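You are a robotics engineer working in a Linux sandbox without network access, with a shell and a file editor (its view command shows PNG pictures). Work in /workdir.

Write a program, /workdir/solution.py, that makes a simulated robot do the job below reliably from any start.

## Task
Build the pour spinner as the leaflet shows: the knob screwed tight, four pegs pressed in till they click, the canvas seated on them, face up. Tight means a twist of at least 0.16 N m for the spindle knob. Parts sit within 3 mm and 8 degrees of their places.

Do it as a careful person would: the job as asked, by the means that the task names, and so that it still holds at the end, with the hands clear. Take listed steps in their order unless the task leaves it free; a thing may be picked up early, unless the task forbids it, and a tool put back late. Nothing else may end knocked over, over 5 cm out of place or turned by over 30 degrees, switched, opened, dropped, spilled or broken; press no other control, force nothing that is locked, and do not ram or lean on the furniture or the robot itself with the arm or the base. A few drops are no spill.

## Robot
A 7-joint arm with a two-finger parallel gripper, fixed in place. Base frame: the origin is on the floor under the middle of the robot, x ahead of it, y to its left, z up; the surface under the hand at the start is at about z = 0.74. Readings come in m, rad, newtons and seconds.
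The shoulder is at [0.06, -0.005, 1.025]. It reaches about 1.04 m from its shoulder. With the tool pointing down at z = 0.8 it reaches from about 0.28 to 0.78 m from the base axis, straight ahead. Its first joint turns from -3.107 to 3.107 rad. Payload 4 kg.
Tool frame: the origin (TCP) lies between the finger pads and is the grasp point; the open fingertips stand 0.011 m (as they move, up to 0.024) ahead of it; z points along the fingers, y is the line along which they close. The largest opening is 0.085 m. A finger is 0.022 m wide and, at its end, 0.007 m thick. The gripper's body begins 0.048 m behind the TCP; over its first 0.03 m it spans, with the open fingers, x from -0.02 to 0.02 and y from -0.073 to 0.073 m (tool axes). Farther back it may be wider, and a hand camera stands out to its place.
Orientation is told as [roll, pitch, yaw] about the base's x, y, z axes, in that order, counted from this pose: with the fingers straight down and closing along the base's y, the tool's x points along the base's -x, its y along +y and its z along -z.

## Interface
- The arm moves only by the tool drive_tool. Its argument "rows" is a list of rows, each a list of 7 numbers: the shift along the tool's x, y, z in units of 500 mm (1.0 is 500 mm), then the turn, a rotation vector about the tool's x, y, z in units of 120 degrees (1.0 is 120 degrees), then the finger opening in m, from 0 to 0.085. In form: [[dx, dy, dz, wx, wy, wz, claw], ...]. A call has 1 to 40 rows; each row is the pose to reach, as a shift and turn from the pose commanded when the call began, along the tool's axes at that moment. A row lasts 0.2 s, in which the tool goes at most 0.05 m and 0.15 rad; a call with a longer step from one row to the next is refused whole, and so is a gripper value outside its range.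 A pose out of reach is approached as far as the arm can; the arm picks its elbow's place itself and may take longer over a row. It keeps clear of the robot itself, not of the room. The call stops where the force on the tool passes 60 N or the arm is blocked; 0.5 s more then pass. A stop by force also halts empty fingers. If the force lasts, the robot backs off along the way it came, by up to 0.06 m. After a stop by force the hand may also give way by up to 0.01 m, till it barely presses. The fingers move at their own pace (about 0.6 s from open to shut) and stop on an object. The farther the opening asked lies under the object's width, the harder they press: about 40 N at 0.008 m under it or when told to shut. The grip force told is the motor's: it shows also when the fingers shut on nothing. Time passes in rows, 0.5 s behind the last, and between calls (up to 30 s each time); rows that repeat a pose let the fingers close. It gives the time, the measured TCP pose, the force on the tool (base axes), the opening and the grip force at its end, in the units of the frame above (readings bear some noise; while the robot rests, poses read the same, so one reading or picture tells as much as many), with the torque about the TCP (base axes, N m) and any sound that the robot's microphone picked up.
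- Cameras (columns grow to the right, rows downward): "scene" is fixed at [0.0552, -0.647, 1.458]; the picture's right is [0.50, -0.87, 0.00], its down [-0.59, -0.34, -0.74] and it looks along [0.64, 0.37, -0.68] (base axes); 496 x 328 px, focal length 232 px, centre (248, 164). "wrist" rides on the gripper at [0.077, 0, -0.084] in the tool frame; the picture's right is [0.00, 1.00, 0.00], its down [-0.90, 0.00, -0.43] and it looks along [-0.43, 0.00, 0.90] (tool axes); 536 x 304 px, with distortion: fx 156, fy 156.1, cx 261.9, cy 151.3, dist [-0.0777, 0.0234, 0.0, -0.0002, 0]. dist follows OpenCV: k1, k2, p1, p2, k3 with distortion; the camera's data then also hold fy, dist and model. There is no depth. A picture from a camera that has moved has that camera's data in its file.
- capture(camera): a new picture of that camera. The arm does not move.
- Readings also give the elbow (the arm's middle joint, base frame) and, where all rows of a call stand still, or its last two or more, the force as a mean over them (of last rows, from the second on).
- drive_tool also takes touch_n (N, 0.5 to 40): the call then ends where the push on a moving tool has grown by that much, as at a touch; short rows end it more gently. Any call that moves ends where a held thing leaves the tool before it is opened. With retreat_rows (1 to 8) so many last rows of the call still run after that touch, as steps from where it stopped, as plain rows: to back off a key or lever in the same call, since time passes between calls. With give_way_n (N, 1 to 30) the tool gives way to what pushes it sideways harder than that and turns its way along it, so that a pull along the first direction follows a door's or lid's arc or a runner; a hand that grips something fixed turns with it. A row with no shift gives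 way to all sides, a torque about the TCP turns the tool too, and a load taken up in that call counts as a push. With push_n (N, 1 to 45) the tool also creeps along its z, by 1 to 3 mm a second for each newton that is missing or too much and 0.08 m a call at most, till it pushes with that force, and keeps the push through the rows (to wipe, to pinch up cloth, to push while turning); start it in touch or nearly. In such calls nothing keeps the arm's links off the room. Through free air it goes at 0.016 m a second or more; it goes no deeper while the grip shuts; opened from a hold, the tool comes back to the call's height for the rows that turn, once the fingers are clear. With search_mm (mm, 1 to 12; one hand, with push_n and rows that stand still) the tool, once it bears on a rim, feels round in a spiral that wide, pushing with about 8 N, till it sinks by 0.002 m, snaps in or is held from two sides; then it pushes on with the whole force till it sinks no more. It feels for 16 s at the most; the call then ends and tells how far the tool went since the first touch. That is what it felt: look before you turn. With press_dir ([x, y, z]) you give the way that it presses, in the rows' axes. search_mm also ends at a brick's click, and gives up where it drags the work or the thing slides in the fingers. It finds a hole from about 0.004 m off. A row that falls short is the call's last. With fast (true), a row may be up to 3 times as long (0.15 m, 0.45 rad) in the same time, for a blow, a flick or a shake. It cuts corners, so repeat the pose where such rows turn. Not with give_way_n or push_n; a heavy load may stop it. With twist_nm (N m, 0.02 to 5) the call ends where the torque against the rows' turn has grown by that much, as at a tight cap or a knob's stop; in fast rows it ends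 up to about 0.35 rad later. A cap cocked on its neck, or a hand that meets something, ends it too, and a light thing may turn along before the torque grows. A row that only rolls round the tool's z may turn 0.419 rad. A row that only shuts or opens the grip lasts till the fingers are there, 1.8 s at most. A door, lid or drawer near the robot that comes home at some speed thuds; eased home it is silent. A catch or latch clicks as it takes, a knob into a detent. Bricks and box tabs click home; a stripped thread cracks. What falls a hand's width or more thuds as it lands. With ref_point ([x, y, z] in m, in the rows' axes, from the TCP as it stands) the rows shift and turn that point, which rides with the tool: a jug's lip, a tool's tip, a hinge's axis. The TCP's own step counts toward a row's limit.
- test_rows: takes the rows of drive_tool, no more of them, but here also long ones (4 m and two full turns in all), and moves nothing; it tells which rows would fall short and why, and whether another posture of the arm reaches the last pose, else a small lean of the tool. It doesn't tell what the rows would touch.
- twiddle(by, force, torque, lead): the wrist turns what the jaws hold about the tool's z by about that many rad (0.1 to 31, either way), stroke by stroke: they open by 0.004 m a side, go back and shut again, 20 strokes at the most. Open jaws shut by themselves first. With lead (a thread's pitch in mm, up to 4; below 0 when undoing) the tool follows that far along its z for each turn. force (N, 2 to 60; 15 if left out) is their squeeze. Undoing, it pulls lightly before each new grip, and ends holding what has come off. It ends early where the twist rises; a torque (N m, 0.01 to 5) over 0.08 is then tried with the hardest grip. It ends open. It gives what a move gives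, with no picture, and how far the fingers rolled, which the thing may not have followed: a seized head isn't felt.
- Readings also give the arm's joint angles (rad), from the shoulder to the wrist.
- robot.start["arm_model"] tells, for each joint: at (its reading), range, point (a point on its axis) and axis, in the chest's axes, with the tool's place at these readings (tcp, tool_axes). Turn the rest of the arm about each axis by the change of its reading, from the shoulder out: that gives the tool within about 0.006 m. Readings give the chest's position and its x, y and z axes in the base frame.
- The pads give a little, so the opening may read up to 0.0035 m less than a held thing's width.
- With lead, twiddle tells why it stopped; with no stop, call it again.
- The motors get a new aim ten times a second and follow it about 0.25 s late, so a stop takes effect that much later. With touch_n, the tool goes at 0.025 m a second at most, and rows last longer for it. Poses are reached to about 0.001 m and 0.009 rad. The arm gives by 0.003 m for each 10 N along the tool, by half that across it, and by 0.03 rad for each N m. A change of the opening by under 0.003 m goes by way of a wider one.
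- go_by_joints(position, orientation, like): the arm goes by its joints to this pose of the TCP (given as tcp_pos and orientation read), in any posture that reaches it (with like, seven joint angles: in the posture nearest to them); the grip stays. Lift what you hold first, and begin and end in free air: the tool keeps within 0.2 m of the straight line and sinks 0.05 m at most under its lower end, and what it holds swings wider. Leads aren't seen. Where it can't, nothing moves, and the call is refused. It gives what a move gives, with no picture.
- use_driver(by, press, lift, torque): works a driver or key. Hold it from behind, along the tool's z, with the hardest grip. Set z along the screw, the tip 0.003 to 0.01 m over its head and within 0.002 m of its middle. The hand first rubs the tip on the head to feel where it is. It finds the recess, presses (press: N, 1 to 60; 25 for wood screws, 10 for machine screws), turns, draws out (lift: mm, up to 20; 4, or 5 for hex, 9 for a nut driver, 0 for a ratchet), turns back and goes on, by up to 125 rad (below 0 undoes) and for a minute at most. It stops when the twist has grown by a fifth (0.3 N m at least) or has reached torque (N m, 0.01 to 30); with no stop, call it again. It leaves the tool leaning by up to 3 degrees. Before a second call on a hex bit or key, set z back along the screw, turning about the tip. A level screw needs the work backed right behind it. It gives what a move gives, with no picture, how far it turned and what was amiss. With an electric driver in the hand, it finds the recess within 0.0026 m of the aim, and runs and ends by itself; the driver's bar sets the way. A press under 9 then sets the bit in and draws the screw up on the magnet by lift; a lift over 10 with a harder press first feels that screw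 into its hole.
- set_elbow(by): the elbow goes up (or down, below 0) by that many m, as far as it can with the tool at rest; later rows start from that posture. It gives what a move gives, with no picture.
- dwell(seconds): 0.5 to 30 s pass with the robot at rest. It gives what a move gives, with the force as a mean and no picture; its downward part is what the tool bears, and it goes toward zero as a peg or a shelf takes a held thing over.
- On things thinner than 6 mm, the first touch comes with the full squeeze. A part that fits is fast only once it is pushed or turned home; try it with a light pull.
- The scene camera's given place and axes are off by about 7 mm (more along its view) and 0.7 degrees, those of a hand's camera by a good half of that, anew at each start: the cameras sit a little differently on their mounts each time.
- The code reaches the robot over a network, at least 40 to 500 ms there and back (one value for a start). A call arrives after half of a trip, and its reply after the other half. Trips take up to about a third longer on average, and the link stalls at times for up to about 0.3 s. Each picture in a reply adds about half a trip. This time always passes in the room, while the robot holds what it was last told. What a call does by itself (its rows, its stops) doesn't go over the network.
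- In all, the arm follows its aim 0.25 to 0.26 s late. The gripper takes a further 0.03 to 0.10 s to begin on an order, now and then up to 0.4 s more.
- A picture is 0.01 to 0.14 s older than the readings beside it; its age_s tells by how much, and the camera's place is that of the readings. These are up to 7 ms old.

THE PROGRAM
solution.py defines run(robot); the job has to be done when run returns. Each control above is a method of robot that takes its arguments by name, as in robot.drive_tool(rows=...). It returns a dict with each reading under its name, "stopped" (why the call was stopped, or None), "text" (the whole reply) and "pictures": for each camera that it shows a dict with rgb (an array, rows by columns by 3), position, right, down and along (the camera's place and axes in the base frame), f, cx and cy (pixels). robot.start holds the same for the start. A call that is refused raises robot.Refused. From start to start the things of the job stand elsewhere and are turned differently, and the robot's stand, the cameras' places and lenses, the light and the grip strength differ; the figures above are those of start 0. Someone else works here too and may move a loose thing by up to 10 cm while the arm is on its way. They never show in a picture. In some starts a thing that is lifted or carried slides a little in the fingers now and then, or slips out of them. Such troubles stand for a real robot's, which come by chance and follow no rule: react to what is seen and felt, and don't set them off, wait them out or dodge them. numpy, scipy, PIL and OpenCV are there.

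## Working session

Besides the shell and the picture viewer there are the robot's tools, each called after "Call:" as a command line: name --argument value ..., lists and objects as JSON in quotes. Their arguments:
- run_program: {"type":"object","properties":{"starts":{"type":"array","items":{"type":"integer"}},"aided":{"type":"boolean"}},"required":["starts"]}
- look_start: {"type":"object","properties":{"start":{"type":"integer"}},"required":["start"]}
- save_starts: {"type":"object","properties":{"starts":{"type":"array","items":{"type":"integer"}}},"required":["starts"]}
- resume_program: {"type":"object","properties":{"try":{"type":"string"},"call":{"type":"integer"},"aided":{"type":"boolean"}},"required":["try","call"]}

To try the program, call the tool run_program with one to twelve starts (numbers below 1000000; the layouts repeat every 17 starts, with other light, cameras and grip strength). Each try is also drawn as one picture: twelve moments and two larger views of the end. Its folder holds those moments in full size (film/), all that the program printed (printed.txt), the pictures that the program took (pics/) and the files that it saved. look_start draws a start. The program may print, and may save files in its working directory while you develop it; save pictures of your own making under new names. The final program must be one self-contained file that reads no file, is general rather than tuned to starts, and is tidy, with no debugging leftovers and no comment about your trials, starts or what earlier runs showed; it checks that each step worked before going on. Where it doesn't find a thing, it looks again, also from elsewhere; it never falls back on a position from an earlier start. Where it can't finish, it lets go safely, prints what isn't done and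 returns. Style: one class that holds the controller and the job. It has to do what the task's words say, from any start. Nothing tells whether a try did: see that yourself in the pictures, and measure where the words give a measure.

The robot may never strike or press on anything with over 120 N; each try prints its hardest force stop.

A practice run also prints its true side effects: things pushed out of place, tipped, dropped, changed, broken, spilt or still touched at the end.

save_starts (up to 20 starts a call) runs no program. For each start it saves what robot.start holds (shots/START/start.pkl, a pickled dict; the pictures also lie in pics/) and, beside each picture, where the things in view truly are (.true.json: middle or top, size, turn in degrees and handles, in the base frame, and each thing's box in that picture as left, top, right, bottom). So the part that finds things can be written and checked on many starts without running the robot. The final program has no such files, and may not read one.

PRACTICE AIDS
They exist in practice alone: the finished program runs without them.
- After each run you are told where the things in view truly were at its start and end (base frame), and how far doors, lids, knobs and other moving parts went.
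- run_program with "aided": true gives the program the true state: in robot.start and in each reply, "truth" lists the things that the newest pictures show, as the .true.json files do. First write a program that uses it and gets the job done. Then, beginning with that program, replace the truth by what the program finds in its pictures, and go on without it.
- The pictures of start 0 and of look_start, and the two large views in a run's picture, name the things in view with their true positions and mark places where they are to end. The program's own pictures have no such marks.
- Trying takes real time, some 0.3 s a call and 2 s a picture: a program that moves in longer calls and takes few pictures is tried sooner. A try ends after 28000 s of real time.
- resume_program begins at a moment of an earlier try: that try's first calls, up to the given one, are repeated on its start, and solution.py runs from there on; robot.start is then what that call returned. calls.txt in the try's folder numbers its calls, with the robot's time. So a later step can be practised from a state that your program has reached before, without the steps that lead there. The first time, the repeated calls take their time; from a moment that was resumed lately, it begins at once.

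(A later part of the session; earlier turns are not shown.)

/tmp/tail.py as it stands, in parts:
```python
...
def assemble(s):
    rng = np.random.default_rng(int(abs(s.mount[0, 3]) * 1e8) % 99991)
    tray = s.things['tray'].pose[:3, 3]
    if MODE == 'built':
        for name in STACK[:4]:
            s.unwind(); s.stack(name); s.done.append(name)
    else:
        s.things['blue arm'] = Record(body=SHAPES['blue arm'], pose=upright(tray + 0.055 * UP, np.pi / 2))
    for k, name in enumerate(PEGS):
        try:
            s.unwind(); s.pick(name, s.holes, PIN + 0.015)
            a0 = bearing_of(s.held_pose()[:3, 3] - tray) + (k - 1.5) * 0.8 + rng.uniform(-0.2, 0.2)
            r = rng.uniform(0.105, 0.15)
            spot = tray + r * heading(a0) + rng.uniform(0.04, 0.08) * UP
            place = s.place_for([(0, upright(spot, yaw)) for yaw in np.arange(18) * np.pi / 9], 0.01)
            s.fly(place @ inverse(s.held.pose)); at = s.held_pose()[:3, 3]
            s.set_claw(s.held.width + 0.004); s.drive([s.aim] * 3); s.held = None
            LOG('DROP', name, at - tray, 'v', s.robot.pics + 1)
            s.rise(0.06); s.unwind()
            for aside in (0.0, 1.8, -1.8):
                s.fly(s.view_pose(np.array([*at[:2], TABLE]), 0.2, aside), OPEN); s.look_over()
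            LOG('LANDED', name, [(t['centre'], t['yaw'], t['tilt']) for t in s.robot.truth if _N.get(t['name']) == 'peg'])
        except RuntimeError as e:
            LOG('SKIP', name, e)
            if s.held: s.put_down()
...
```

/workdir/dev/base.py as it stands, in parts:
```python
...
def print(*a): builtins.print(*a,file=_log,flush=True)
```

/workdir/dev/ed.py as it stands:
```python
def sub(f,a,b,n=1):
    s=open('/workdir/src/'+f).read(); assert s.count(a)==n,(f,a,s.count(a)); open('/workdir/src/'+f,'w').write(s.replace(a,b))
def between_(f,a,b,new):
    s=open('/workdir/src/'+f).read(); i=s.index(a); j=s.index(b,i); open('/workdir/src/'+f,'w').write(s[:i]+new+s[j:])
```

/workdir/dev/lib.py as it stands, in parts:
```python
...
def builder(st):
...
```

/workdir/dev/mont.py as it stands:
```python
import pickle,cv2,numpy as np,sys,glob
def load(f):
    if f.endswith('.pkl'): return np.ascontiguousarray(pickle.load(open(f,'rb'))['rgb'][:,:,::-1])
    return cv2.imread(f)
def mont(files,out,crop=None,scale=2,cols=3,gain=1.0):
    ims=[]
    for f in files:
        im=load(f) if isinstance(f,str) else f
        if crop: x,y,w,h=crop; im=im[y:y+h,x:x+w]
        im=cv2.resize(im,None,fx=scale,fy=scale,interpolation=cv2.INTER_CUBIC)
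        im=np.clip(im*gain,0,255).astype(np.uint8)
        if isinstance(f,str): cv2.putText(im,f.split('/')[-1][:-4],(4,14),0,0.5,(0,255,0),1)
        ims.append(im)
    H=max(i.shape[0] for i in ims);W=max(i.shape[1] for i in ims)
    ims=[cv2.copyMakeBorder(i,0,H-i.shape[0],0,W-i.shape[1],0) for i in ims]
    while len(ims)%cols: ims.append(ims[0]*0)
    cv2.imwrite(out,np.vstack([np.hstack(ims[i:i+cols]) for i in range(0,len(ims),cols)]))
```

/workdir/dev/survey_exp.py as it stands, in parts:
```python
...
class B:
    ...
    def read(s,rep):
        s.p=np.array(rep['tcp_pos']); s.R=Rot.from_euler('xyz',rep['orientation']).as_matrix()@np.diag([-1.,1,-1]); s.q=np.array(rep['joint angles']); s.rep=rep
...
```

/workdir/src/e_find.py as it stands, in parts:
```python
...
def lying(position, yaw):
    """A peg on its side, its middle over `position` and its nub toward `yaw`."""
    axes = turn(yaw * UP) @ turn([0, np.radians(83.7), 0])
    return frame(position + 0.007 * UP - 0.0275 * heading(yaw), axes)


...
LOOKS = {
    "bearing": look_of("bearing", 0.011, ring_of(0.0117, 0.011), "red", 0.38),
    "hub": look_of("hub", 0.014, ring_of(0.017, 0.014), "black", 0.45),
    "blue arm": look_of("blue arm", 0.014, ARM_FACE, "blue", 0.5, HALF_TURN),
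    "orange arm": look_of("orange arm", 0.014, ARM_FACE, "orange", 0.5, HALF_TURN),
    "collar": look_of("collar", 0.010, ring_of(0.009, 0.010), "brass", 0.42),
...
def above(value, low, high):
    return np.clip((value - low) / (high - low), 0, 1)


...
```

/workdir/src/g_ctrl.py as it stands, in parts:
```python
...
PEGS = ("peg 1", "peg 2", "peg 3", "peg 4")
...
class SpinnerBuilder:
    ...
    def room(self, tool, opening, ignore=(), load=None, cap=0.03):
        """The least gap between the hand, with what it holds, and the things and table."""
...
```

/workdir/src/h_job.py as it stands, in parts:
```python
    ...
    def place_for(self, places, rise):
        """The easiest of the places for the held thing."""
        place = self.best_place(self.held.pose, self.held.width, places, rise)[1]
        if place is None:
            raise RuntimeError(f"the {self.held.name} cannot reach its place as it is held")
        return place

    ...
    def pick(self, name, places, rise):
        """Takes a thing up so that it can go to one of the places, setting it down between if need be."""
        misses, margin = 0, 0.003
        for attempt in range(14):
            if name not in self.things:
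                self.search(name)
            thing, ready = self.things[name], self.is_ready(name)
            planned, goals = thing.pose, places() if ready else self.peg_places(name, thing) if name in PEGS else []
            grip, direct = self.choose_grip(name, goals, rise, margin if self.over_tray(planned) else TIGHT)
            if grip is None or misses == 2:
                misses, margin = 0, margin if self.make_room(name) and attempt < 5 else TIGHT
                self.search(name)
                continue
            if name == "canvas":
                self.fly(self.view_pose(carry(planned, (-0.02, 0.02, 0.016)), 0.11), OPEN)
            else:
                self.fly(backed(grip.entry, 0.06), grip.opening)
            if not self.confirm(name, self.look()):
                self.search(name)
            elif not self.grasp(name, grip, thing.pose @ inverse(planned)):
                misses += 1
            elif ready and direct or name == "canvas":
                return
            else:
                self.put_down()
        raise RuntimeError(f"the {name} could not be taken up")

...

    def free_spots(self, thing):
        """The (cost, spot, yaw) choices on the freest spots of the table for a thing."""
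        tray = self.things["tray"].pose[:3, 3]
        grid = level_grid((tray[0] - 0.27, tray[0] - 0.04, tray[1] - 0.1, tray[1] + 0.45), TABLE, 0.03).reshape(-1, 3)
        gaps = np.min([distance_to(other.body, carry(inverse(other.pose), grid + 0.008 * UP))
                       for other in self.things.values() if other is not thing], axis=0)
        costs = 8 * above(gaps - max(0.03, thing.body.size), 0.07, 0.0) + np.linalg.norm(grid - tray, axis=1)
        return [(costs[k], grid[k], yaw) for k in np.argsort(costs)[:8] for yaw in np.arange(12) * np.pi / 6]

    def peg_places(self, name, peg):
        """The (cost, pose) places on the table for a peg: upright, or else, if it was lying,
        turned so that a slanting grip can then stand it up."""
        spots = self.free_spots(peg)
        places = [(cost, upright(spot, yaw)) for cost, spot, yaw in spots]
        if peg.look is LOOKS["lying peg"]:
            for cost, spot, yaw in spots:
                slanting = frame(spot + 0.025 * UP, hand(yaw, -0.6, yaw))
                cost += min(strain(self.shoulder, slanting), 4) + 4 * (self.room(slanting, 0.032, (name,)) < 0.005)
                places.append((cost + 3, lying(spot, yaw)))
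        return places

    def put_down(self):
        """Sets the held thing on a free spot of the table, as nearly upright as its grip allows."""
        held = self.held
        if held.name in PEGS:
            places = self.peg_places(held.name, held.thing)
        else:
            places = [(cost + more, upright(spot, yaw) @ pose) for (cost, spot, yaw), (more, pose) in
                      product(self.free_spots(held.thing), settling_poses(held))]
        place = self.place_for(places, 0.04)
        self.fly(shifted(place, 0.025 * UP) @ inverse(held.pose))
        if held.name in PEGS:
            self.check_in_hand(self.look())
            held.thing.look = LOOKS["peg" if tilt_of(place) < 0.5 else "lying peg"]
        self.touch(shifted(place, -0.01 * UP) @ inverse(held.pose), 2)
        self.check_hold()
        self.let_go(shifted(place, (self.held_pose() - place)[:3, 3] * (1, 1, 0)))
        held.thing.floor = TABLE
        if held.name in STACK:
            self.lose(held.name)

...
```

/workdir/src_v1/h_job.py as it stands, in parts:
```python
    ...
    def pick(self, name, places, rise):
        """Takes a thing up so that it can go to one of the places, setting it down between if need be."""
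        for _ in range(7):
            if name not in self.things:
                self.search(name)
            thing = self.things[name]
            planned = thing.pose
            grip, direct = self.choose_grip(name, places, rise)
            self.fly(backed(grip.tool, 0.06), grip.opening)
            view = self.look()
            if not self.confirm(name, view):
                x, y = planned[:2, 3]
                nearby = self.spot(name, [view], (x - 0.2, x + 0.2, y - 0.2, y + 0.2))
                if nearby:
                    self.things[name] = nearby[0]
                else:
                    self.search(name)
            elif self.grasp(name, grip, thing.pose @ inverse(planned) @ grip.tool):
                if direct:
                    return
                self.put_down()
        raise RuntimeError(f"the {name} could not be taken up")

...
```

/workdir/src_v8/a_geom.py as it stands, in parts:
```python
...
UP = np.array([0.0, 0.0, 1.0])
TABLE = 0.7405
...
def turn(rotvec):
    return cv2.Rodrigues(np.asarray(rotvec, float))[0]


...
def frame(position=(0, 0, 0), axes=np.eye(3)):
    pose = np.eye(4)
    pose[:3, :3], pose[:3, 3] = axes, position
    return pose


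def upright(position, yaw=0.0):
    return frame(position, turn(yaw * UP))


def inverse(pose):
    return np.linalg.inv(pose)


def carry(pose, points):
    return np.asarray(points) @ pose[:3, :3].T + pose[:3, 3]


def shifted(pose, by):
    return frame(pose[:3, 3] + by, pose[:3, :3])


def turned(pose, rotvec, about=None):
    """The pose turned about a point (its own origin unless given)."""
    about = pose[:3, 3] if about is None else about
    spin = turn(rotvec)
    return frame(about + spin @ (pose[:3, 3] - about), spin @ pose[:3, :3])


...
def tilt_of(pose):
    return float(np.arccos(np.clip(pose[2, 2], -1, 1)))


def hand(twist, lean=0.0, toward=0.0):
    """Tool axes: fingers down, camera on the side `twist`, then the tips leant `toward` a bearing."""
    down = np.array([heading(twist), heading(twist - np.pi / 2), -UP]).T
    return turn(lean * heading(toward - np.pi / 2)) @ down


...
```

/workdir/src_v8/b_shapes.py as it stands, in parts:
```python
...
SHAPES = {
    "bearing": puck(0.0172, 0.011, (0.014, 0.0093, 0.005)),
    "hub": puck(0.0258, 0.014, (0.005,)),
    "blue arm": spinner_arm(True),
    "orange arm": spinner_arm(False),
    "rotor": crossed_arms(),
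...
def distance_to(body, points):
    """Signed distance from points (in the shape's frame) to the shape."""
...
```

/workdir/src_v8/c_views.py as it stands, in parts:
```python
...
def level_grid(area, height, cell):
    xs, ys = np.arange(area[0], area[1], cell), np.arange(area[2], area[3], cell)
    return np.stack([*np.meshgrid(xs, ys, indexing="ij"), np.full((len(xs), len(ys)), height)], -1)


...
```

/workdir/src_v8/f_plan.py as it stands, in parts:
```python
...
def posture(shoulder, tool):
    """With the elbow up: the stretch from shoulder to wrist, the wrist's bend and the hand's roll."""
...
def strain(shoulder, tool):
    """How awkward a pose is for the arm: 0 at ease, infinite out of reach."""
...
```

```bash
cd /workdir; grep -n "def put_down" -B32 -A22 src_v7/h_job.py | sed -n 1,70p; cat > /tmp/t1.py <<'EOF'
exec(open('/workdir/dev/lib.py').read())
import re
log=open('runs/035_start6/log.txt').read()
v=[int(m) for m in re.findall(r'look v(\d+) #(?:11\d|12\d)',log)]; print(v)
for k in v:
    st=pickle.load(open(f'runs/035_start6/v{k:03d}.pkl','rb'))
    if not st['held']: continue
    b=builder(st); ih=st['held'][1]; t=Record(body=SHAPES['peg'],look=LOOKS['lying peg'])
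    P=b.peg_places('peg 4',t)
    R=[]
    for cost,place in P:
        tool=place@inverse(ih)
        R.append((cost+strain(b.shoulder,tool)+strain(b.shoulder,shifted(tool,0.04*UP)),cost,round(tilt_of(place),1),place[:3,3],np.round(posture(b.shoulder,tool),2),b.room(tool,0.0255,cap=0.01)))
    R.sort(key=lambda r:r[0])
    for r in [r for r in R if r[2]>1][:3]+[r for r in R if r[2]<1][:10]: print(r)
    break
EOF
python /tmp/t1.py
```

```text
224-        pose = self.held_pose()
225-        on_spindle = length((pose - self.things["tray"].pose)[:2, 3]) < 0.01
226-        self.rise(TABLE + SPINDLE_TIP + 0.015 - pose[2, 3] if on_spindle and self.held.name in STACK else 0.04)
227-        self.check_hold()
228-
229-    def let_go(self, pose):
230-        """Opens the fingers on a thing that now rests at the pose, and draws back."""
231-        held, self.held = self.held, None
232-        held.thing.pose, held.thing.floor = pose, pose[2, 3]
233-        self.things[held.name] = held.thing
234-        self.set_claw(held.width + (0.012 if held.name in STACK else 0.02))
235-        self.move(self.within_reach(backed(self.aim, 0.05)), 0.02)
236-
237-    def resting_places(self, name, thing):
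238-        """The (cost, pose) places on the freest spots of the table for a thing, upright if it can be.
239-
240-        A lying peg may also be laid down again, turned so that a slanting grip can then stand it up.
241-        """
242-        tray = self.things["tray"].pose[:3, 3]
243-        grid = level_grid((tray[0] - 0.27, tray[0] - 0.04, tray[1] - 0.1, tray[1] + 0.45), TABLE, 0.03).reshape(-1, 3)
244-        gaps = np.min([distance_to(other.body, carry(inverse(other.pose), grid + 0.008 * UP))
245-                       for other in self.things.values() if other is not thing], axis=0)
246-        costs = 8 * above(gaps - (0.09 if name in ARMS else 0.03), 0.07, 0.0) + np.linalg.norm(grid - tray, axis=1)
247-        spots = [(costs[k], grid[k], yaw) for k in np.argsort(costs)[:8] for yaw in np.arange(12) * np.pi / 6]
248-        places = [(cost, upright(spot, yaw)) for cost, spot, yaw in spots]
249-        if thing.look is LOOKS["lying peg"]:
250-            for cost, spot, yaw in spots:
251-                slanting = frame(spot + 0.025 * UP, hand(yaw, -0.6, yaw))
252-                cost += min(strain(self.shoulder, slanting), 4) + 4 * (self.room(slanting, 0.032, (name,)) < 0.005)
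253-                places.append((cost + 3, lying(spot, yaw)))
254-        return places
255-
256:    def put_down(self):
257-        """Sets the held thing on a free spot of the table."""
258-        held = self.held
259-        place = self.place_for(self.resting_places(held.name, held.thing), 0.04)
260-        self.fly(shifted(place, 0.02 * UP) @ inverse(held.pose))
261-        self.check_in_hand(self.look())
262-        tool = place @ inverse(held.pose)
263-        self.move(shifted(tool, 0.01 * UP))
264-        self.touch(shifted(tool, -0.008 * UP), 2)
265-        self.check_hold()
266-        if held.name in PEGS:
267-            held.thing.look = LOOKS["peg" if tilt_of(place) < 0.5 else "lying peg"]
268-        self.let_go(shifted(place, (self.held_pose() - place)[:3, 3] * (1, 1, 0)))
269-        held.thing.floor = TABLE
270-
271-    # ------------------------------------------------------------ the job
272-
273-    def seats(self, name):
274-        """The (cost, pose) places that a part may take on the spindle."""
275-        tray = self.things["tray"].pose
276-        spot = tray[:3, 3] + SEATS[name] * UP
277-        if name == "orange arm":
278-            yaw = bearing_of(self.things["blue arm"].pose[:3, 0])
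[26, 27, 28]
(np.float64(3.2929535434009516), np.float64(3.290927950785835), 1.5, array([ 0.4362, -0.1068,  0.7475]), array([ 0.57,  1.29, -0.13]), 0.01)
(np.float64(3.294102016845888), np.float64(3.291241049250104), 1.5, array([ 0.4325, -0.1205,  0.7475]), array([0.57, 1.29, 0.15]), 0.01)
(np.float64(3.31659347442803), np.float64(3.298010528986846), 1.5, array([ 0.4462, -0.0967,  0.7475]), array([ 0.54,  1.17, -0.38]), 0.01)
(np.float64(inf), np.float64(0.29000000000000015), 0.0, array([ 0.46  , -0.1205,  0.7405]), array([0.19, 1.54, 0.46]), 0.01)
(np.float64(inf), np.float64(0.29000000000000015), 0.0, array([ 0.46  , -0.1205,  0.7405]), array([ 0.31,  0.95, -2.97]), 0.01)
(np.float64(inf), np.float64(0.29000000000000015), 0.0, array([ 0.46  , -0.1205,  0.7405]), array([0.44, 1.06, 2.85]), 0.01)
(np.float64(inf), np.float64(0.29000000000000015), 0.0, array([ 0.46  , -0.1205,  0.7405]), array([0.56, 1.39, 2.72]), 0.01)
(np.float64(inf), np.float64(0.29000000000000015), 0.0, array([ 0.46  , -0.1205,  0.7405]), array([0.64, 1.73, 2.79]), 0.01)
(np.float64(inf), np.float64(0.29000000000000015), 0.0, array([ 0.46  , -0.1205,  0.7405]), array([0.68, 1.95, 3.01]), 0.01)
(np.float64(inf), np.float64(0.29000000000000015), 0.0, array([ 0.46  , -0.1205,  0.7405]), array([ 0.68,  1.94, -2.98]), 0.01)
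(np.float64(inf), np.float64(0.29000000000000015), 0.0, array([ 0.46  , -0.1205,  0.7405]), array([ 0.64,  1.7 , -2.78]), 0.01)
(np.float64(inf), np.float64(0.29000000000000015), 0.0, array([ 0.46  , -0.1205,  0.7405]), array([ 0.55,  1.37, -2.72]), 0.01)
(np.float64(inf), np.float64(0.29000000000000015), 0.0, array([ 0.46  , -0.1205,  0.7405]), array([ 0.43,  1.04, -2.87]), 0.01)
```

```bash
cd /workdir; cat > /tmp/t2.py <<'EOF'
exec(open('/workdir/dev/lib.py').read())
st=pickle.load(open('runs/035_start6/v026.pkl','rb'))
if not st['held']: st=pickle.load(open('runs/035_start6/v027.pkl','rb'))
ih=st['held'][1]; S=np.array([0.06,-0.005,1.025])
for extra in (0,0.17,0.35):
  ih2=turned(ih,[0,extra,0]) if tilt_of(-inverse(turned(ih,[0,extra,0])))<=tilt_of(-inverse(ih)) else turned(ih,[0,-extra,0])
  print(np.degrees(tilt_of(-inverse(ih2))))
  print('      ',' '.join('%5.2f'%y for y in np.arange(-0.5,0.41,0.06)))
  for x in np.arange(0.35,0.8,0.04):
    print('%.2f  '%x,' '.join('%5.1f'%min(strain(S,upright((x,y,TABLE),a)@inverse(ih2))+strain(S,upright((x,y,TABLE+0.04),a)@inverse(ih2)) for a in np.arange(12)*np.pi/6) for y in np.arange(-0.5,0.41,0.06)))
EOF
python /tmp/t2.py; cat dev/mc4.py; grep -l "let go tilt 84" runs/0[23]*/log.txt | xargs grep -c "let go tilt 84"
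```

```text
53.619752595343705
       -0.50 -0.44 -0.38 -0.32 -0.26 -0.20 -0.14 -0.08 -0.02  0.04  0.10  0.16  0.22  0.28  0.34  0.40
0.35     0.0   0.5   inf   inf   inf   inf   inf   inf   inf   inf   inf   inf   inf   inf   inf   1.1
0.39     0.0   0.4   1.5   inf   inf   inf   inf   inf   inf   inf   inf   inf   inf   inf   2.7   0.9
0.43     0.0   0.1   1.1   2.6   inf   inf   inf   inf   inf   inf   inf   inf   inf   inf   1.4   0.6
0.47     0.0   0.0   0.5   0.9   0.8   inf   inf   inf   inf   inf   inf   inf   1.2   1.1   0.7   0.2
0.51     0.0   0.0   0.0   0.2   0.4   1.3   inf   inf   1.4   inf   inf   2.7   0.9   0.3   0.0   0.0
0.55     0.0   0.0   0.0   0.0   0.0   0.8   1.5   1.4   0.7   1.2   1.5   1.1   0.4   0.0   0.0   0.0
0.59     0.0   0.0   0.0   0.0   0.0   0.2   0.7   0.6   0.0   0.5   0.7   0.5   0.0   0.0   0.0   0.0
0.63     0.0   0.0   0.0   0.0   0.0   0.0   0.0   0.0   0.0   0.0   0.0   0.0   0.0   0.0   0.0   0.0
0.67     0.0   0.0   0.0   0.0   0.0   0.0   0.0   0.0   0.0   0.0   0.0   0.0   0.0   0.0   0.0   0.0
0.71     0.3   0.0   0.0   0.0   0.0   0.0   0.0   0.0   0.0   0.0   0.0   0.0   0.0   0.0   0.0   0.0
0.75     0.4   0.3   0.0   0.0   0.0   0.0   0.0   0.0   0.0   0.0   0.0   0.0   0.0   0.0   0.0   0.1
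0.79     0.3   0.4   0.5   0.0   0.0   0.0   0.0   0.0   0.0   0.0   0.0   0.0   0.0   0.0   0.2   0.5
43.87947007811971
       -0.50 -0.44 -0.38 -0.32 -0.26 -0.20 -0.14 -0.08 -0.02  0.04  0.10  0.16  0.22  0.28  0.34  0.40
0.35     0.0   0.1   1.2   inf   inf   inf   inf   inf   inf   inf   inf   inf   inf   inf   inf   0.7
0.39     0.0   0.0   0.9   2.7   inf   inf   inf   inf   inf   inf   inf   inf   inf   inf   1.4   0.4
0.43     0.0   0.0   0.5   1.1   1.5   inf   inf   inf   inf   inf   inf   inf   1.5   1.4   0.9   0.0
0.47     0.0   0.0   0.0   0.4   0.7   1.4   inf   inf   inf   inf   inf   inf   0.8   0.6   0.2   0.0
0.51     0.0   0.0   0.0   0.0   1.0   0.9   1.6   2.7   1.1   1.5   2.7   1.2   0.5   0.0   0.0   0.0
0.55     0.2   0.0   0.0   0.0   0.0   0.2   0.9   0.9   0.6   0.8   0.9   0.6   0.0   0.0   0.0   0.0
0.59     0.4   0.3   0.0   0.0   0.0   0.0   0.1   0.1   0.0   0.0   0.1   0.0   0.0   0.0   0.0   0.2
0.63     0.4   0.4   0.4   0.0   0.0   0.0   0.0   0.0   0.0   0.0   0.0   0.0   0.0   0.0   0.2   0.5
0.67     0.3   0.4   0.4   0.5   0.1   0.0   0.0   0.0   0.0   0.0   0.0   0.0   0.0   0.3   0.5   0.4
0.71     0.3   0.3   0.4   0.4   0.5   0.0   0.0   0.0   0.0   0.0   0.0   0.0   0.3   0.5   0.4   0.4
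0.75     0.2   0.3   0.3   0.4   0.4   0.4   0.5   0.5   0.5   0.5   0.5   0.4   0.4   0.4   0.4   0.3
0.79     0.2   0.2   0.3   0.3   0.4   0.4   0.4   0.4   0.4   0.4   0.4   0.4   0.4   0.3   0.3   0.2
33.56622976576488
       -0.50 -0.44 -0.38 -0.32 -0.26 -0.20 -0.14 -0.08 -0.02  0.04  0.10  0.16  0.22  0.28  0.34  0.40
0.35     0.8   0.5   0.4   1.5   inf   inf   inf   inf   inf   inf   inf   inf   inf   inf   1.0   0.5
0.39     0.6   1.0   0.1   1.0   1.5   inf   inf   inf   inf   inf   inf   inf   inf   1.3   0.6   0.5
0.43     0.4   0.8   0.4   0.3   0.8   1.3   inf   inf   inf   inf   inf   2.6   2.3   0.6   0.2   0.8
0.47     0.4   0.6   1.0   0.4   0.7   0.7   1.4   2.5   1.4   1.6   2.4   1.1   1.0   0.6   0.6   0.8
0.51     0.3   0.4   0.6   1.1   0.5   0.6   0.7   0.8   1.3   0.8   0.8   0.4   0.5   0.7   0.8   0.5
0.55     0.3   0.4   0.4   0.7   1.0   0.6   0.2   0.1   0.6   0.6   0.1   0.2   0.8   0.9   0.5   0.4
0.59     0.3   0.3   0.4   0.5   0.6   0.9   0.7   0.7   0.6   0.7   0.7   1.0   0.7   0.5   0.4   0.3
0.63     0.1   0.2   0.3   0.4   0.4   0.5   0.7   0.7   0.8   0.8   0.7   0.6   0.4   0.4   0.3   0.2
0.67     0.1   0.2   0.2   0.3   0.3   0.4   0.4   0.4   0.5   0.5   0.4   0.4   0.4   0.3   0.3   0.2
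0.71     0.0   0.1   0.2   0.2   0.3   0.3   0.4   0.4   0.4   0.4   0.4   0.3   0.3   0.2   0.2   0.2
0.75     0.0   0.0   0.1   0.1   0.2   0.3   0.3   0.3   0.3   0.3   0.3   0.3   0.3   0.1   0.1   0.1
0.79     0.3   0.0   0.0   0.1   0.1   0.2   0.2   0.2   0.2   0.2   0.2   0.2   0.1   0.1   0.0   0.0
exec(open('/workdir/dev/mc.py').read().split('import collections')[0])
for n,T in Ls.items():
    name='peg %d'%rng.integers(1,5); b=stage(T,name); t=b.things[name]; tray=T['tray'][:3,3]
    for _ in range(999):
        r=rng.uniform(0.03,0.115); a=rng.uniform(0,7); yaw=rng.uniform(0,7)
        P=lying(tray+r*heading(a)+TRAY_FLOOR*UP,yaw); pts=carry(P,t.body.points); rr=np.linalg.norm((pts-tray)[:,:2],axis=1)
        if rr.max()<0.1265 and rr.min()>0.022 and (n%2 or rr.max()>0.124): break
    t.pose=P; t.look=LOOKS['lying peg']; t.floor=TABLE+TRAY_FLOOR
    seq=[]
    def turn_rotor(by):
        seq.append(f'turn {by:.2f}')
        for k in b.done[2:]: b.things[k].pose=turned(b.things[k].pose,by*UP,tray)
    def drag(d,way): t.pose=shifted(t.pose,0.6*way); seq.append(f'drag lean {np.degrees(tilt_of(-d.tool)):.0f} r{length((middle_of(t)-tray)[:2]):.3f}')
    b.turn_rotor=turn_rotor; b.inspect_rotor=lambda:0; b.drag=drag; t0=time.time(); margin=0.003
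    for _ in range(10):
        goals=b.resting_places(name,t); g,direct=b.choose_grip(name,goals,0.024,margin)
        if g is None:
            if not b.make_room(name): seq.append('TIGHT'); margin=TIGHT
            continue
        c,place=b.best_place(inverse(g.tool)@t.pose,g.width,goals,0.04)
        seq.append(f'lean {np.degrees(tilt_of(-g.tool)):.0f} open {g.opening:.3f} cost {g.cost:.1f}+{c:.1f} '+('NOPLACE' if place is None else 'STAND' if tilt_of(place)<0.5 else 'lay'))
        if place is None or tilt_of(place)<0.5: break
        t.pose=place; t.floor=TABLE
    print(n,f'r {r:.3f} rel yaw {np.degrees(wrap(yaw-a,np.pi)):.0f}',seq,f'{time.time()-t0:.0f}s',flush=True)
runs/033_start150/log.txt:2
runs/035_start6/log.txt:14
```

```bash
cd /workdir; cat > /tmp/e2.py <<'EOF'
exec(open('/workdir/dev/ed.py').read())
between_('h_job.py','    def free_spots(self, thing):','    def put_down(self):','''    def free_spots(self, thing):
        """The (cost, spot, yaw) choices on the table's freest spots, some far enough out for a leaning hand."""
        tray = self.things["tray"].pose[:3, 3]
        grid = level_grid((tray[0] - 0.27, tray[0] + 0.02, tray[1] - 0.1, tray[1] + 0.45), TABLE, 0.03).reshape(-1, 3)
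        gaps = np.min([distance_to(other.body, carry(inverse(other.pose), grid + 0.008 * UP))
                       for other in self.things.values() if other is not thing], axis=0)
        costs = 8 * above(gaps - max(0.03, thing.body.size), 0.07, 0.0) + np.linalg.norm(grid - tray, axis=1)
        order = np.argsort(costs)
        far = np.linalg.norm((grid[order] - self.shoulder)[:, :2], axis=1) > 0.5
        return [(costs[k], grid[k], yaw) for k in (*order[far][:5], *order[~far][:4])
                for yaw in np.arange(12) * np.pi / 6]

    def peg_places(self, name, peg, reluctance):
        """The (cost, pose) places on the table for a peg: upright or, with some reluctance, lying again
        but turned so that a slanting grip can then stand it up."""
        spots = self.free_spots(peg)
        places = [(cost, upright(spot, yaw)) for cost, spot, yaw in spots]
        if peg.look is LOOKS["lying peg"]:
            for cost, spot, yaw in spots:
                slanting = frame(spot + 0.025 * UP, hand(yaw, -0.6, yaw))
                cost += min(strain(self.shoulder, slanting), 4) + 4 * (self.room(slanting, 0.032, (name,)) < 0.005)
                places.append((cost + reluctance, lying(spot, yaw)))
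        return places

''')
sub('h_job.py','places = self.peg_places(held.name, held.thing)','places = self.peg_places(held.name, held.thing, 12)')
sub('h_job.py','''            planned, goals = thing.pose, places() if ready else self.peg_places(name, thing) if name in PEGS else []
''','''            planned = thing.pose
            goals = places() if ready else self.peg_places(name, thing, 3 + 2 * attempt) if name in PEGS else []
''')
EOF
python /tmp/e2.py; cat dev/ed.py; grep -n "def put_down" -A3 src/h_job.py; cat dev/mc.py
python - <<'EOF'
s=open('/workdir/dev/pegdrops.py').read()
s=s.replace("r = rng.uniform(0.105, 0.15)","r = 0.128 + rng.uniform(-0.022, 0.022)").replace("rng.uniform(0.04, 0.08) * UP","0.065 * UP")
s=s.replace("place = s.place_for([(0, upright(spot, yaw)) for yaw in np.arange(18) * np.pi / 9], 0.01)",
"way = a0 + rng.choice([0, np.pi]) + rng.uniform(-0.6, 0.6)\n            place = s.place_for([(5 * abs(tl - 1.3) + 3 * w, upright(spot, way + w * np.pi) @ frame(axes=turn([0, tl, 0])) @ upright(-0.0275 * UP, yaw)) for w in (0, 1) for tl in (0.7, 0.9, 1.1, 1.3) for yaw in np.arange(18) * np.pi / 9], 0.01)")
open('/workdir/dev/pegdrops2.py','w').write(s)
EOF
(echo "MODE='bare'"; cat dev/pegdrops2.py) > /tmp/tail.py; dev/mk /tmp/tail.py
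```

```text
def sub(f,a,b,n=1):
    s=open('/workdir/src/'+f).read(); assert s.count(a)==n,(f,a,s.count(a)); open('/workdir/src/'+f,'w').write(s.replace(a,b))
def between_(f,a,b,new):
    s=open('/workdir/src/'+f).read(); i=s.index(a); j=s.index(b,i); open('/workdir/src/'+f,'w').write(s[:i]+new+s[j:])
274:    def put_down(self):
275-        """Sets the held thing on a free spot of the table, as nearly upright as its grip allows."""
276-        held = self.held
277-        if held.name in PEGS:
exec(open('/workdir/dev/lib.py').read()); exec(open('/workdir/dev/layouts.py').read())
Ls=layouts(); mode=sys.argv[1]; rng=np.random.default_rng(int(sys.argv[2]) if len(sys.argv)>2 else 0)
def stage(T,name):
    T=dict(T); b=builder(dict(things=T)); tray=T['tray'][:3,3]
    order=list(STACK)+sorted(PEGS,key=lambda p:(p==name and mode!='nom',tilt_of(T[p])))+['canvas']
    for n in order[:order.index(name)]:
        if n in STACK: b.things[n].pose=upright(tray+SEATS[n]*UP,np.pi/2*(n=='blue arm'))
        else: b.things[n].pose=b.holes()[0][1]
        b.done.append(n)
    return b
def plan(b,name):
    t=b.things[name]
    if t.look is LOOKS['lying peg']: places,rise=b.table_places(name,np.eye(4)),0.024
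    elif name in STACK: places,rise=b.seats(name),SPINDLE_TIP-SEATS[name]+0.015
    elif name in PEGS: places,rise=b.holes(),0.024
    else: places,rise=b.canvas_seats(),0.03
    try:
        g,d=b.choose_grip(name,places,rise); return 'NONE' if g is None else 'direct' if d else 'indirect',g
    except RuntimeError: return 'NONE',None
import collections
stats=collections.Counter(); bad=[]
for n,T in Ls.items():
    names={'nom':list(STACK)+list(PEGS)+['canvas'],'peg':list(PEGS)*3,'stack':list(STACK)*2,'canvas':['canvas']*4}[mode]
    for name in names:
        b=stage(T,name); t=b.things[name]
        if mode!='nom':
            for _ in range(200):
                d=rng.uniform(0.04,0.1)*heading(rng.uniform(0,7))
                P=lying(np.array([*middle_of(t)[:2],TABLE])+d,rng.uniform(0,7)) if name in PEGS else shifted(t.pose,d)
                if name=='canvas': P=shifted(t.pose,0.4*d); break
                pts=carry(P,t.body.points)
                if min(distance_to(o.body,carry(inverse(o.pose),pts)).min() for k,o in b.things.items() if k!=name)>0.002 and length((P-T['tray'])[:2,3])>0.13: break
            t.pose=P
            if name in PEGS: t.look=LOOKS['lying peg']
        t0=time.time(); r,g=plan(b,name); dt=time.time()-t0
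        stats[r]+=1
        if r=='NONE' or mode=='nom' and (r!='direct' or tilt_of(t.pose)>1 or g.opening-g.width<0.01 or dt>4) or dt>12:
            print(n,name,r,t.pose[:3,3].round(3),'R',round(length((middle_of(t)-b.shoulder)[:2]),2),g and f'lean {np.degrees(tilt_of(-g.tool)):.0f} open {g.opening:.3f} cost {g.cost:.2f}',f'{dt:.1f}s',flush=True)
        if r=='NONE': bad.append((name,dict(things={k:o.pose for k,o in b.things.items()},done=b.done)))
print(mode,stats); pickle.dump(bad,open(f'/tmp/bad_{mode}.pkl','wb'))
2026 solution.py
```

Call:
run_program --starts '[2,3,5,6,7,8,9,12]' --aided true

```text
start 2: the program ran to its end; ended at 180 s after 109 calls; force stops 0; side effects: none; picture: runs/036_start2/film.png
truly, at the start (base frame, m): ball bearing middle [0.65, -0.036, 0.745], turned -69.0 degrees; hub disc middle [0.49, -0.119, 0.747], turned 169.0 degrees; brass collar middle [0.774, -0.036, 0.745], turned -5.0 degrees; blue spinner arm middle [0.626, -0.121, 0.747], turned 24.0 degrees; orange spinner arm middle [0.709, 0.178, 0.747], turned -119.0 degrees; square canvas middle [0.596, -0.685, 0.788], turned -103.0 degrees; canvas peg middle [0.715, -0.558, 0.767], turned -69.0 degrees; canvas peg middle [0.438, -0.473, 0.767], turned 22.0 degrees; canvas peg middle [0.431, -0.289, 0.767], turned -28.0 degrees; canvas peg middle [0.479, -0.553, 0.767], turned -116.0 degrees; spindle knob middle [0.5, -0.032, 0.749], turned 26.0 degrees; spout ring middle [0.622, 0.513, 0.753], turned -65.0 degrees
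truly, at the end (base frame, m): ball bearing middle [0.65, -0.036, 0.745], turned -69.0 degrees; hub disc middle [0.49, -0.119, 0.747], turned 169.0 degrees; brass collar middle [0.774, -0.036, 0.745], turned -5.0 degrees; blue spinner arm middle [0.626, -0.121, 0.747], turned 24.0 degrees; orange spinner arm middle [0.709, 0.178, 0.747], turned -119.0 degrees; square canvas middle [0.596, -0.685, 0.788], turned -103.0 degrees; canvas peg middle [0.407, -0.37, 0.75], turned -118.0 degrees; canvas peg middle [0.433, -0.435, 0.767], turned 22.0 degrees; canvas peg middle [0.642, -0.21, 0.771], turned 100.0 degrees; canvas peg middle [0.508, -0.438, 0.75], turned -1.0 degrees; spindle knob middle [0.5, -0.032, 0.749], turned 26.0 degrees; peg rack middle [0.656, -0.51, 0.748], turned -90.0 degrees; spinner base middle [0.671, -0.32, 0.785], turned -90.0 degrees; canvas rest middle [0.596, -0.685, 0.76], turned -103.0 degrees
Not fitted: bearing, hub, blue arm, orange arm, collar, knob, peg 1, peg 2, peg 3, peg 4, canvas

start 3: the program ran to its end; ended at 210 s after 124 calls; force stops 0; side effects: none; picture: runs/036_start3/film.png
truly, at the start (base frame, m): ball bearing middle [0.738, 0.09, 0.745], turned -31.0 degrees; hub disc middle [0.659, 0.054, 0.747], turned -111.0 degrees; brass collar middle [0.497, -0.188, 0.745], turned 148.0 degrees; blue spinner arm middle [0.511, -0.061, 0.747], turned -47.0 degrees; orange spinner arm middle [0.68, -0.151, 0.747], turned -150.0 degrees; square canvas middle [0.694, -0.736, 0.788], turned -88.0 degrees; canvas peg middle [0.443, -0.493, 0.767], turned -70.0 degrees; canvas peg middle [0.433, -0.444, 0.767], turned 71.0 degrees; canvas peg middle [0.42, -0.569, 0.767], turned 69.0 degrees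; canvas peg middle [0.721, -0.62, 0.767], turned 159.0 degrees; spindle knob middle [0.662, -0.054, 0.749], turned -112.0 degrees; spinner base middle [0.621, -0.37, 0.785], turned -90.0 degrees; peg rack middle [0.606, -0.56, 0.748], turned -90.0 degrees
truly, at the end (base frame, m): ball bearing middle [0.738, 0.09, 0.745], turned -31.0 degrees; hub disc middle [0.659, 0.054, 0.747], turned -111.0 degrees; brass collar middle [0.497, -0.188, 0.745], turned 148.0 degrees; blue spinner arm middle [0.511, -0.061, 0.747], turned -47.0 degrees; orange spinner arm middle [0.68, -0.151, 0.747], turned -150.0 degrees; square canvas middle [0.694, -0.736, 0.788], turned -88.0 degrees; canvas peg middle [0.383, -0.47, 0.767], turned -70.0 degrees; canvas peg middle [0.402, -0.236, 0.75], turned 4.0 degrees; canvas peg middle [0.418, -0.356, 0.75], turned 153.0 degrees; canvas peg middle [0.547, -0.5, 0.75], turned 117.0 degrees; spindle knob middle [0.662, -0.054, 0.749], turned -112.0 degrees; spinner base middle [0.621, -0.37, 0.785], turned -90.0 degrees; peg rack middle [0.606, -0.56, 0.748], turned -90.0 degrees; canvas rest middle [0.694, -0.736, 0.76], turned -88.0 degrees; pour spinner leaflet middle [0.893, -0.33, 0.873], turned -91.0 degrees
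Not fitted: bearing, hub, blue arm, orange arm, collar, knob, peg 1, peg 2, peg 3, peg 4, canvas

start 5: the program ran to its end; ended at 406 s after 226 calls; force stops 0; side effects: none; picture: runs/036_start5/film.png
truly, at the start (base frame, m): ball bearing middle [0.593, 0.428, 0.745], turned 144.0 degrees; hub disc middle [0.685, 0.263, 0.747], turned -155.0 degrees; brass collar middle [0.367, 0.07, 0.745], turned 21.0 degrees; blue spinner arm middle [0.62, 0.119, 0.747], turned -7.0 degrees; orange spinner arm middle [0.5, 0.288, 0.747], turned 14.0 degrees; square canvas middle [0.743, -0.432, 0.788], turned -76.0 degrees; canvas peg middle [0.649, -0.251, 0.75], turned 151.0 degrees; canvas peg middle [0.55, -0.372, 0.767], turned -34.0 degrees; canvas peg middle [0.761, -0.242, 0.767], turned -59.0 degrees; canvas peg middle [0.425, -0.102, 0.767], turned -39.0 degrees; spindle knob middle [0.425, 0.128, 0.749], turned -161.0 degrees; peg rack middle [0.6, -0.3, 0.748], turned -86.0 degrees; spinner base middle [0.621, -0.07, 0.785], turned -90.0 degrees; canvas rest middle [0.743, -0.432, 0.76], turned -76.0 degrees; pour spinner leaflet middle [0.895, -0.06, 0.873], turned -91.0 degrees
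truly, at the end (base frame, m): hub disc middle [0.685, 0.263, 0.747], turned -155.0 degrees; brass collar middle [0.367, 0.07, 0.745], turned 21.0 degrees; blue spinner arm middle [0.621, 0.116, 0.747], turned -2.0 degrees; orange spinner arm middle [0.5, 0.288, 0.747], turned 14.0 degrees; square canvas middle [0.743, -0.432, 0.788], turned -76.0 degrees; canvas peg middle [0.381, -0.17, 0.767], turned 14.0 degrees; canvas peg middle [0.619, -0.185, 0.771], turned -75.0 degrees; canvas peg middle [0.58, -0.175, 0.771], turned -178.0 degrees; canvas peg middle [0.548, -0.142, 0.76], turned 95.0 degrees; spindle knob middle [0.425, 0.128, 0.749], turned -161.0 degrees; spinner base middle [0.621, -0.07, 0.785], turned -90.0 degrees; peg rack middle [0.6, -0.3, 0.748], turned -86.0 degrees
Not fitted: bearing, hub, blue arm, orange arm, collar, knob, peg 1, peg 2, peg 3, peg 4, canvas

start 6: the program ran to its end; ended at 229 s after 140 calls; force stops 0; side effects: none; picture: runs/036_start6/film.png
truly, at the start (base frame, m): hub disc middle [0.769, 0.061, 0.747], turned -68.0 degrees; brass collar middle [0.76, -0.15, 0.745], turned 5.0 degrees; blue spinner arm middle [0.653, -0.069, 0.747], turned 70.0 degrees; orange spinner arm middle [0.41, -0.253, 0.747], turned 142.0 degrees; square canvas middle [0.61, -0.654, 0.788], turned -89.0 degrees; canvas peg middle [0.571, -0.493, 0.767], turned -89.0 degrees; canvas peg middle [0.49, -0.402, 0.767], turned -164.0 degrees; canvas peg middle [0.465, -0.504, 0.767], turned 69.0 degrees; canvas peg middle [0.674, -0.482, 0.75], turned 26.0 degrees; spindle knob middle [0.566, -0.003, 0.749], turned 25.0 degrees; spinner base middle [0.671, -0.32, 0.785], turned -90.0 degrees
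truly, at the end (base frame, m): ball bearing middle [0.768, -0.074, 0.745], turned -6.0 degrees; hub disc middle [0.769, 0.061, 0.747], turned -68.0 degrees; brass collar middle [0.76, -0.15, 0.745], turned 5.0 degrees; blue spinner arm middle [0.653, -0.069, 0.747], turned 70.0 degrees; orange spinner arm middle [0.41, -0.253, 0.747], turned 142.0 degrees; square canvas middle [0.61, -0.654, 0.788], turned -89.0 degrees; canvas peg middle [0.672, -0.408, 0.76], turned -179.0 degrees; canvas peg middle [0.403, -0.371, 0.75], turned -142.0 degrees; canvas peg middle [0.468, -0.508, 0.767], turned 42.0 degrees; canvas peg middle [0.581, -0.388, 0.771], turned 11.0 degrees; spindle knob middle [0.566, -0.003, 0.749], turned 25.0 degrees; spinner base middle [0.671, -0.32, 0.785], turned -90.0 degrees; peg rack middle [0.708, -0.547, 0.748], turned -113.0 degrees; pour spinner leaflet middle [0.938, -0.413, 0.873], turned -89.0 degrees; canvas rest middle [0.61, -0.654, 0.76], turned -89.0 degrees
Not fitted: bearing, hub, blue arm, orange arm, collar, knob, peg 1, peg 2, peg 3, peg 4, canvas

start 7: the program ran to its end; ended at 180 s after 113 calls; force stops 0; side effects: none; picture: runs/036_start7/film.png
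truly, at the start (base frame, m): ball bearing middle [0.891, 0.057, 0.745], turned -1.0 degrees; hub disc middle [0.443, 0.219, 0.747], turned -23.0 degrees; brass collar middle [0.539, 0.002, 0.745], turned 11.0 degrees; blue spinner arm middle [0.344, 0.123, 0.747], turned -107.0 degrees; orange spinner arm middle [0.552, 0.092, 0.747], turned -27.0 degrees; square canvas middle [0.639, -0.495, 0.788], turned -74.0 degrees; canvas peg middle [0.42, -0.295, 0.767], turned 78.0 degrees; canvas peg middle [0.438, -0.196, 0.767], turned -10.0 degrees; canvas peg middle [0.428, -0.241, 0.767], turned 1.0 degrees; canvas peg middle [0.377, -0.249, 0.767], turned 109.0 degrees; spindle knob middle [0.63, 0.293, 0.749], turned 32.0 degrees; spinner base middle [0.621, -0.17, 0.785], turned -90.0 degrees; peg rack middle [0.606, -0.36, 0.748], turned -90.0 degrees; pour spinner leaflet middle [0.87, -0.276, 0.873], turned -91.0 degrees
truly, at the end (base frame, m): hub disc middle [0.443, 0.219, 0.747], turned -23.0 degrees; brass collar middle [0.539, 0.002, 0.745], turned 12.0 degrees; blue spinner arm middle [0.344, 0.123, 0.747], turned -107.0 degrees; orange spinner arm middle [0.552, 0.092, 0.747], turned -27.0 degrees; square canvas middle [0.639, -0.495, 0.788], turned -74.0 degrees; canvas peg middle [0.631, -0.276, 0.768], turned -65.0 degrees; canvas peg middle [0.486, -0.22, 0.75], turned 25.0 degrees; canvas peg middle [0.444, -0.23, 0.75], turned -68.0 degrees; spindle knob middle [0.63, 0.293, 0.749], turned 32.0 degrees; peg rack middle [0.606, -0.36, 0.748], turned -90.0 degrees; spinner base middle [0.621, -0.17, 0.785], turned -90.0 degrees; pour spinner leaflet middle [0.87, -0.276, 0.873], turned -91.0 degrees; canvas rest middle [0.639, -0.495, 0.76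], turned -74.0 degrees; pink squeeze bottle middle [0.916, -0.53, 0.819], turned -90.0 degrees
Not fitted: bearing, hub, blue arm, orange arm, collar, knob, peg 1, peg 2, peg 3, peg 4, canvas

start 8: the program ran to its end; ended at 225 s after 137 calls; force stops 0; side effects: none; picture: runs/036_start8/film.png
truly, at the start (base frame, m): ball bearing middle [0.427, -0.212, 0.745], turned 37.0 degrees; hub disc middle [0.712, 0.097, 0.747], turned 175.0 degrees; brass collar middle [0.629, 0.062, 0.745], turned -35.0 degrees; blue spinner arm middle [0.498, 0.085, 0.747], turned -23.0 degrees; orange spinner arm middle [0.463, -0.056, 0.747], turned -38.0 degrees; square canvas middle [0.636, -0.703, 0.788], turned -86.0 degrees; canvas peg middle [0.449, -0.486, 0.767], turned -115.0 degrees; canvas peg middle [0.545, -0.582, 0.767], turned 103.0 degrees; canvas peg middle [0.369, -0.288, 0.767], turned -104.0 degrees; canvas peg middle [0.746, -0.499, 0.767], turned -133.0 degrees; spindle knob middle [0.712, -0.003, 0.749], turned -10.0 degrees; blue squeeze bottle middle [0.906, 0.04, 0.819], turned -90.0 degrees
truly, at the end (base frame, m): ball bearing middle [0.427, -0.212, 0.745], turned 37.0 degrees; hub disc middle [0.712, 0.097, 0.747], turned 175.0 degrees; brass collar middle [0.629, 0.062, 0.745], turned -35.0 degrees; blue spinner arm middle [0.498, 0.085, 0.747], turned -23.0 degrees; orange spinner arm middle [0.463, -0.056, 0.747], turned -38.0 degrees; square canvas middle [0.636, -0.703, 0.788], turned -86.0 degrees; canvas peg middle [0.525, -0.341, 0.76], turned 110.0 degrees; canvas peg middle [0.746, -0.394, 0.75], turned 1.0 degrees; canvas peg middle [0.666, -0.294, 0.76], turned -132.0 degrees; canvas peg middle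 [0.494, -0.463, 0.75], turned 172.0 degrees; spindle knob middle [0.712, -0.003, 0.749], turned -10.0 degrees; spinner base middle [0.62, -0.32, 0.785], turned -90.0 degrees; pour spinner leaflet middle [0.881, -0.257, 0.873], turned -90.0 degrees; peg rack middle [0.606, -0.51, 0.748], turned -90.0 degrees; canvas rest middle [0.636, -0.703, 0.76], turned -86.0 degrees; pink squeeze bottle middle [0.916, -0.68, 0.819], turned -90.0 degrees
Not fitted: bearing, hub, blue arm, orange arm, collar, knob, peg 1, peg 2, peg 3, peg 4, canvas

start 9: the program ran to its end; ended at 220 s after 131 calls; force stops 0; side effects: none; picture: runs/036_start9/film.png
truly, at the start (base frame, m): ball bearing middle [0.394, -0.194, 0.745], turned -40.0 degrees; hub disc middle [0.571, 0.075, 0.747], turned -136.0 degrees; brass collar middle [0.704, -0.04, 0.745], turned 85.0 degrees; blue spinner arm middle [0.587, -0.095, 0.747], turned -3.0 degrees; orange spinner arm middle [0.385, 0.007, 0.747], turned 81.0 degrees; square canvas middle [0.598, -0.578, 0.788], turned -79.0 degrees; canvas peg middle [0.408, -0.544, 0.767], turned -18.0 degrees; canvas peg middle [0.448, -0.193, 0.767], turned 86.0 degrees; canvas peg middle [0.353, -0.39, 0.767], turned 64.0 degrees; canvas peg middle [0.729, -0.528, 0.767], turned -147.0 degrees; spindle knob middle [0.593, -0.003, 0.749], turned 165.0 degrees
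truly, at the end (base frame, m): ball bearing middle [0.394, -0.194, 0.745], turned -40.0 degrees; hub disc middle [0.571, 0.075, 0.747], turned -136.0 degrees; brass collar middle [0.704, -0.04, 0.745], turned 85.0 degrees; blue spinner arm middle [0.587, -0.095, 0.747], turned -3.0 degrees; orange spinner arm middle [0.385, 0.007, 0.747], turned 81.0 degrees; square canvas middle [0.598, -0.578, 0.788], turned -79.0 degrees; canvas peg middle [0.479, -0.389, 0.75], turned -15.0 degrees; canvas peg middle [0.57, -0.318, 0.76], turned -4.0 degrees; canvas peg middle [0.496, -0.336, 0.75], turned -162.0 degrees; canvas peg middle [0.667, -0.373, 0.76], turned 136.0 degrees; spindle knob middle [0.593, -0.003, 0.749], turned 165.0 degrees; spinner base middle [0.621, -0.27, 0.785], turned -90.0 degrees; peg rack middle [0.606, -0.46, 0.748], turned -90.0 degrees; pour spinner leaflet middle [0.892, -0.332, 0.873], turned -91.0 degrees; canvas rest middle [0.598, -0.578, 0.76], turned -79.0 degrees
Not fitted: bearing, hub, blue arm, orange arm, collar, knob, peg 1, peg 2, peg 3, peg 4, canvas

start 12: the program ran to its end; ended at 195 s after 124 calls; force stops 0; side effects: none; picture: runs/036_start12/film.png
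truly, at the start (base frame, m): ball bearing middle [0.756, -0.001, 0.745], turned 88.0 degrees; hub disc middle [0.715, -0.086, 0.747], turned -143.0 degrees; brass collar middle [0.6, -0.135, 0.745], turned 56.0 degrees; blue spinner arm middle [0.428, -0.157, 0.747], turned 71.0 degrees; orange spinner arm middle [0.602, 0.016, 0.747], turned -116.0 degrees; square canvas middle [0.781, -0.654, 0.788], turned -100.0 degrees; canvas peg middle [0.485, -0.355, 0.767], turned 164.0 degrees; canvas peg middle [0.463, -0.289, 0.767], turned -70.0 degrees; canvas peg middle [0.434, -0.484, 0.767], turned 26.0 degrees; canvas peg middle [0.722, -0.538, 0.774], turned -92.0 degrees; spindle knob middle [0.672, 0.188, 0.749], turned -172.0 degrees
truly, at the end (base frame, m): ball bearing middle [0.756, -0.001, 0.745], turned 88.0 degrees; hub disc middle [0.715, -0.086, 0.747], turned -143.0 degrees; brass collar middle [0.6, -0.135, 0.745], turned 56.0 degrees; blue spinner arm middle [0.428, -0.157, 0.747], turned 71.0 degrees; orange spinner arm middle [0.602, 0.016, 0.747], turned -116.0 degrees; square canvas middle [0.781, -0.654, 0.788], turned -100.0 degrees; canvas peg middle [0.532, -0.168, 0.75], turned 110.0 degrees; canvas peg middle [0.518, -0.28, 0.75], turned 168.0 degrees; canvas peg middle [0.481, -0.291, 0.75], turned 144.0 degrees; canvas peg middle [0.596, -0.383, 0.76], turned -177.0 degrees; spindle knob middle [0.672, 0.188, 0.749], turned -172.0 degrees; spinner base middle [0.671, -0.32, 0.785], turned -90.0 degrees; peg rack middle [0.647, -0.535, 0.748], turned -92.0 degrees; pour spinner leaflet middle [0.939, -0.295, 0.873], turned -89.0 degrees; canvas rest middle [0.781, -0.654, 0.76], turned -100.0 degrees
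Not fitted: bearing, hub, blue arm, orange arm, collar, knob, peg 1, peg 2, peg 3, peg 4, canvas
```

```bash
cd /workdir; grep -H "SKIP" runs/036*/log.txt; for d in runs/036*; do echo $d $(grep -c "let go tilt 84" $d/log.txt) $(grep LANDED $d/log.txt | tail -1); done
```

```text
runs/036_start2/log.txt:SKIP peg 3 the peg 3 slipped out of the fingers
runs/036_start2/log.txt:SKIP peg 4 the peg 4 cannot reach its place as it is held
runs/036_start3/log.txt:SKIP peg 3 the peg 3 cannot reach its place as it is held
runs/036_start6/log.txt:SKIP peg 1 the peg 1 slipped out of the fingers
runs/036_start12 0 LANDED peg 4 [([0.532, -0.168, 0.75], 110.0, 83), ([0.518, -0.28, 0.75], 168.0, 83), ([0.481, -0.291, 0.75], 144.0, 83), ([0.596, -0.383, 0.76], -177.0, 83)]
runs/036_start2 0 LANDED peg 2 [([0.407, -0.37, 0.75], -118.0, 83), ([0.438, -0.473, 0.767], 22.0, 0), ([0.642, -0.21, 0.771], 100.0, 46), ([0.479, -0.553, 0.767], -116.0, 0)]
runs/036_start3 0 LANDED peg 4 [([0.383, -0.47, 0.767], -70.0, 0), ([0.402, -0.236, 0.75], 4.0, 83), ([0.418, -0.356, 0.75], 153.0, 83), ([0.547, -0.5, 0.75], 117.0, 83)]
runs/036_start5 0 LANDED peg 4 [([0.381, -0.17, 0.767], 14.0, 0), ([0.619, -0.185, 0.771], -75.0, 46), ([0.58, -0.175, 0.771], -178.0, 47), ([0.548, -0.142, 0.76], 95.0, 83)]
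runs/036_start6 1 LANDED peg 4 [([0.672, -0.408, 0.76], -179.0, 83), ([0.403, -0.371, 0.75], -142.0, 83), ([0.468, -0.508, 0.767], 42.0, 0), ([0.581, -0.388, 0.771], 11.0, 47)]
runs/036_start7 0 LANDED peg 4 [([0.631, -0.276, 0.768], -65.0, 113), ([0.609, -0.027, 0.75], 116.0, 83), ([0.486, -0.22, 0.75], 25.0, 83), ([0.444, -0.23, 0.75], -68.0, 83)]
runs/036_start8 0 LANDED peg 4 [([0.525, -0.341, 0.76], 110.0, 83), ([0.746, -0.394, 0.75], 1.0, 83), ([0.666, -0.294, 0.76], -132.0, 83), ([0.494, -0.463, 0.75], 172.0, 83)]
runs/036_start9 0 LANDED peg 4 [([0.479, -0.389, 0.75], -15.0, 83), ([0.57, -0.318, 0.76], -4.0, 83), ([0.496, -0.336, 0.75], -162.0, 83), ([0.667, -0.373, 0.76], 136.0, 83)]
```

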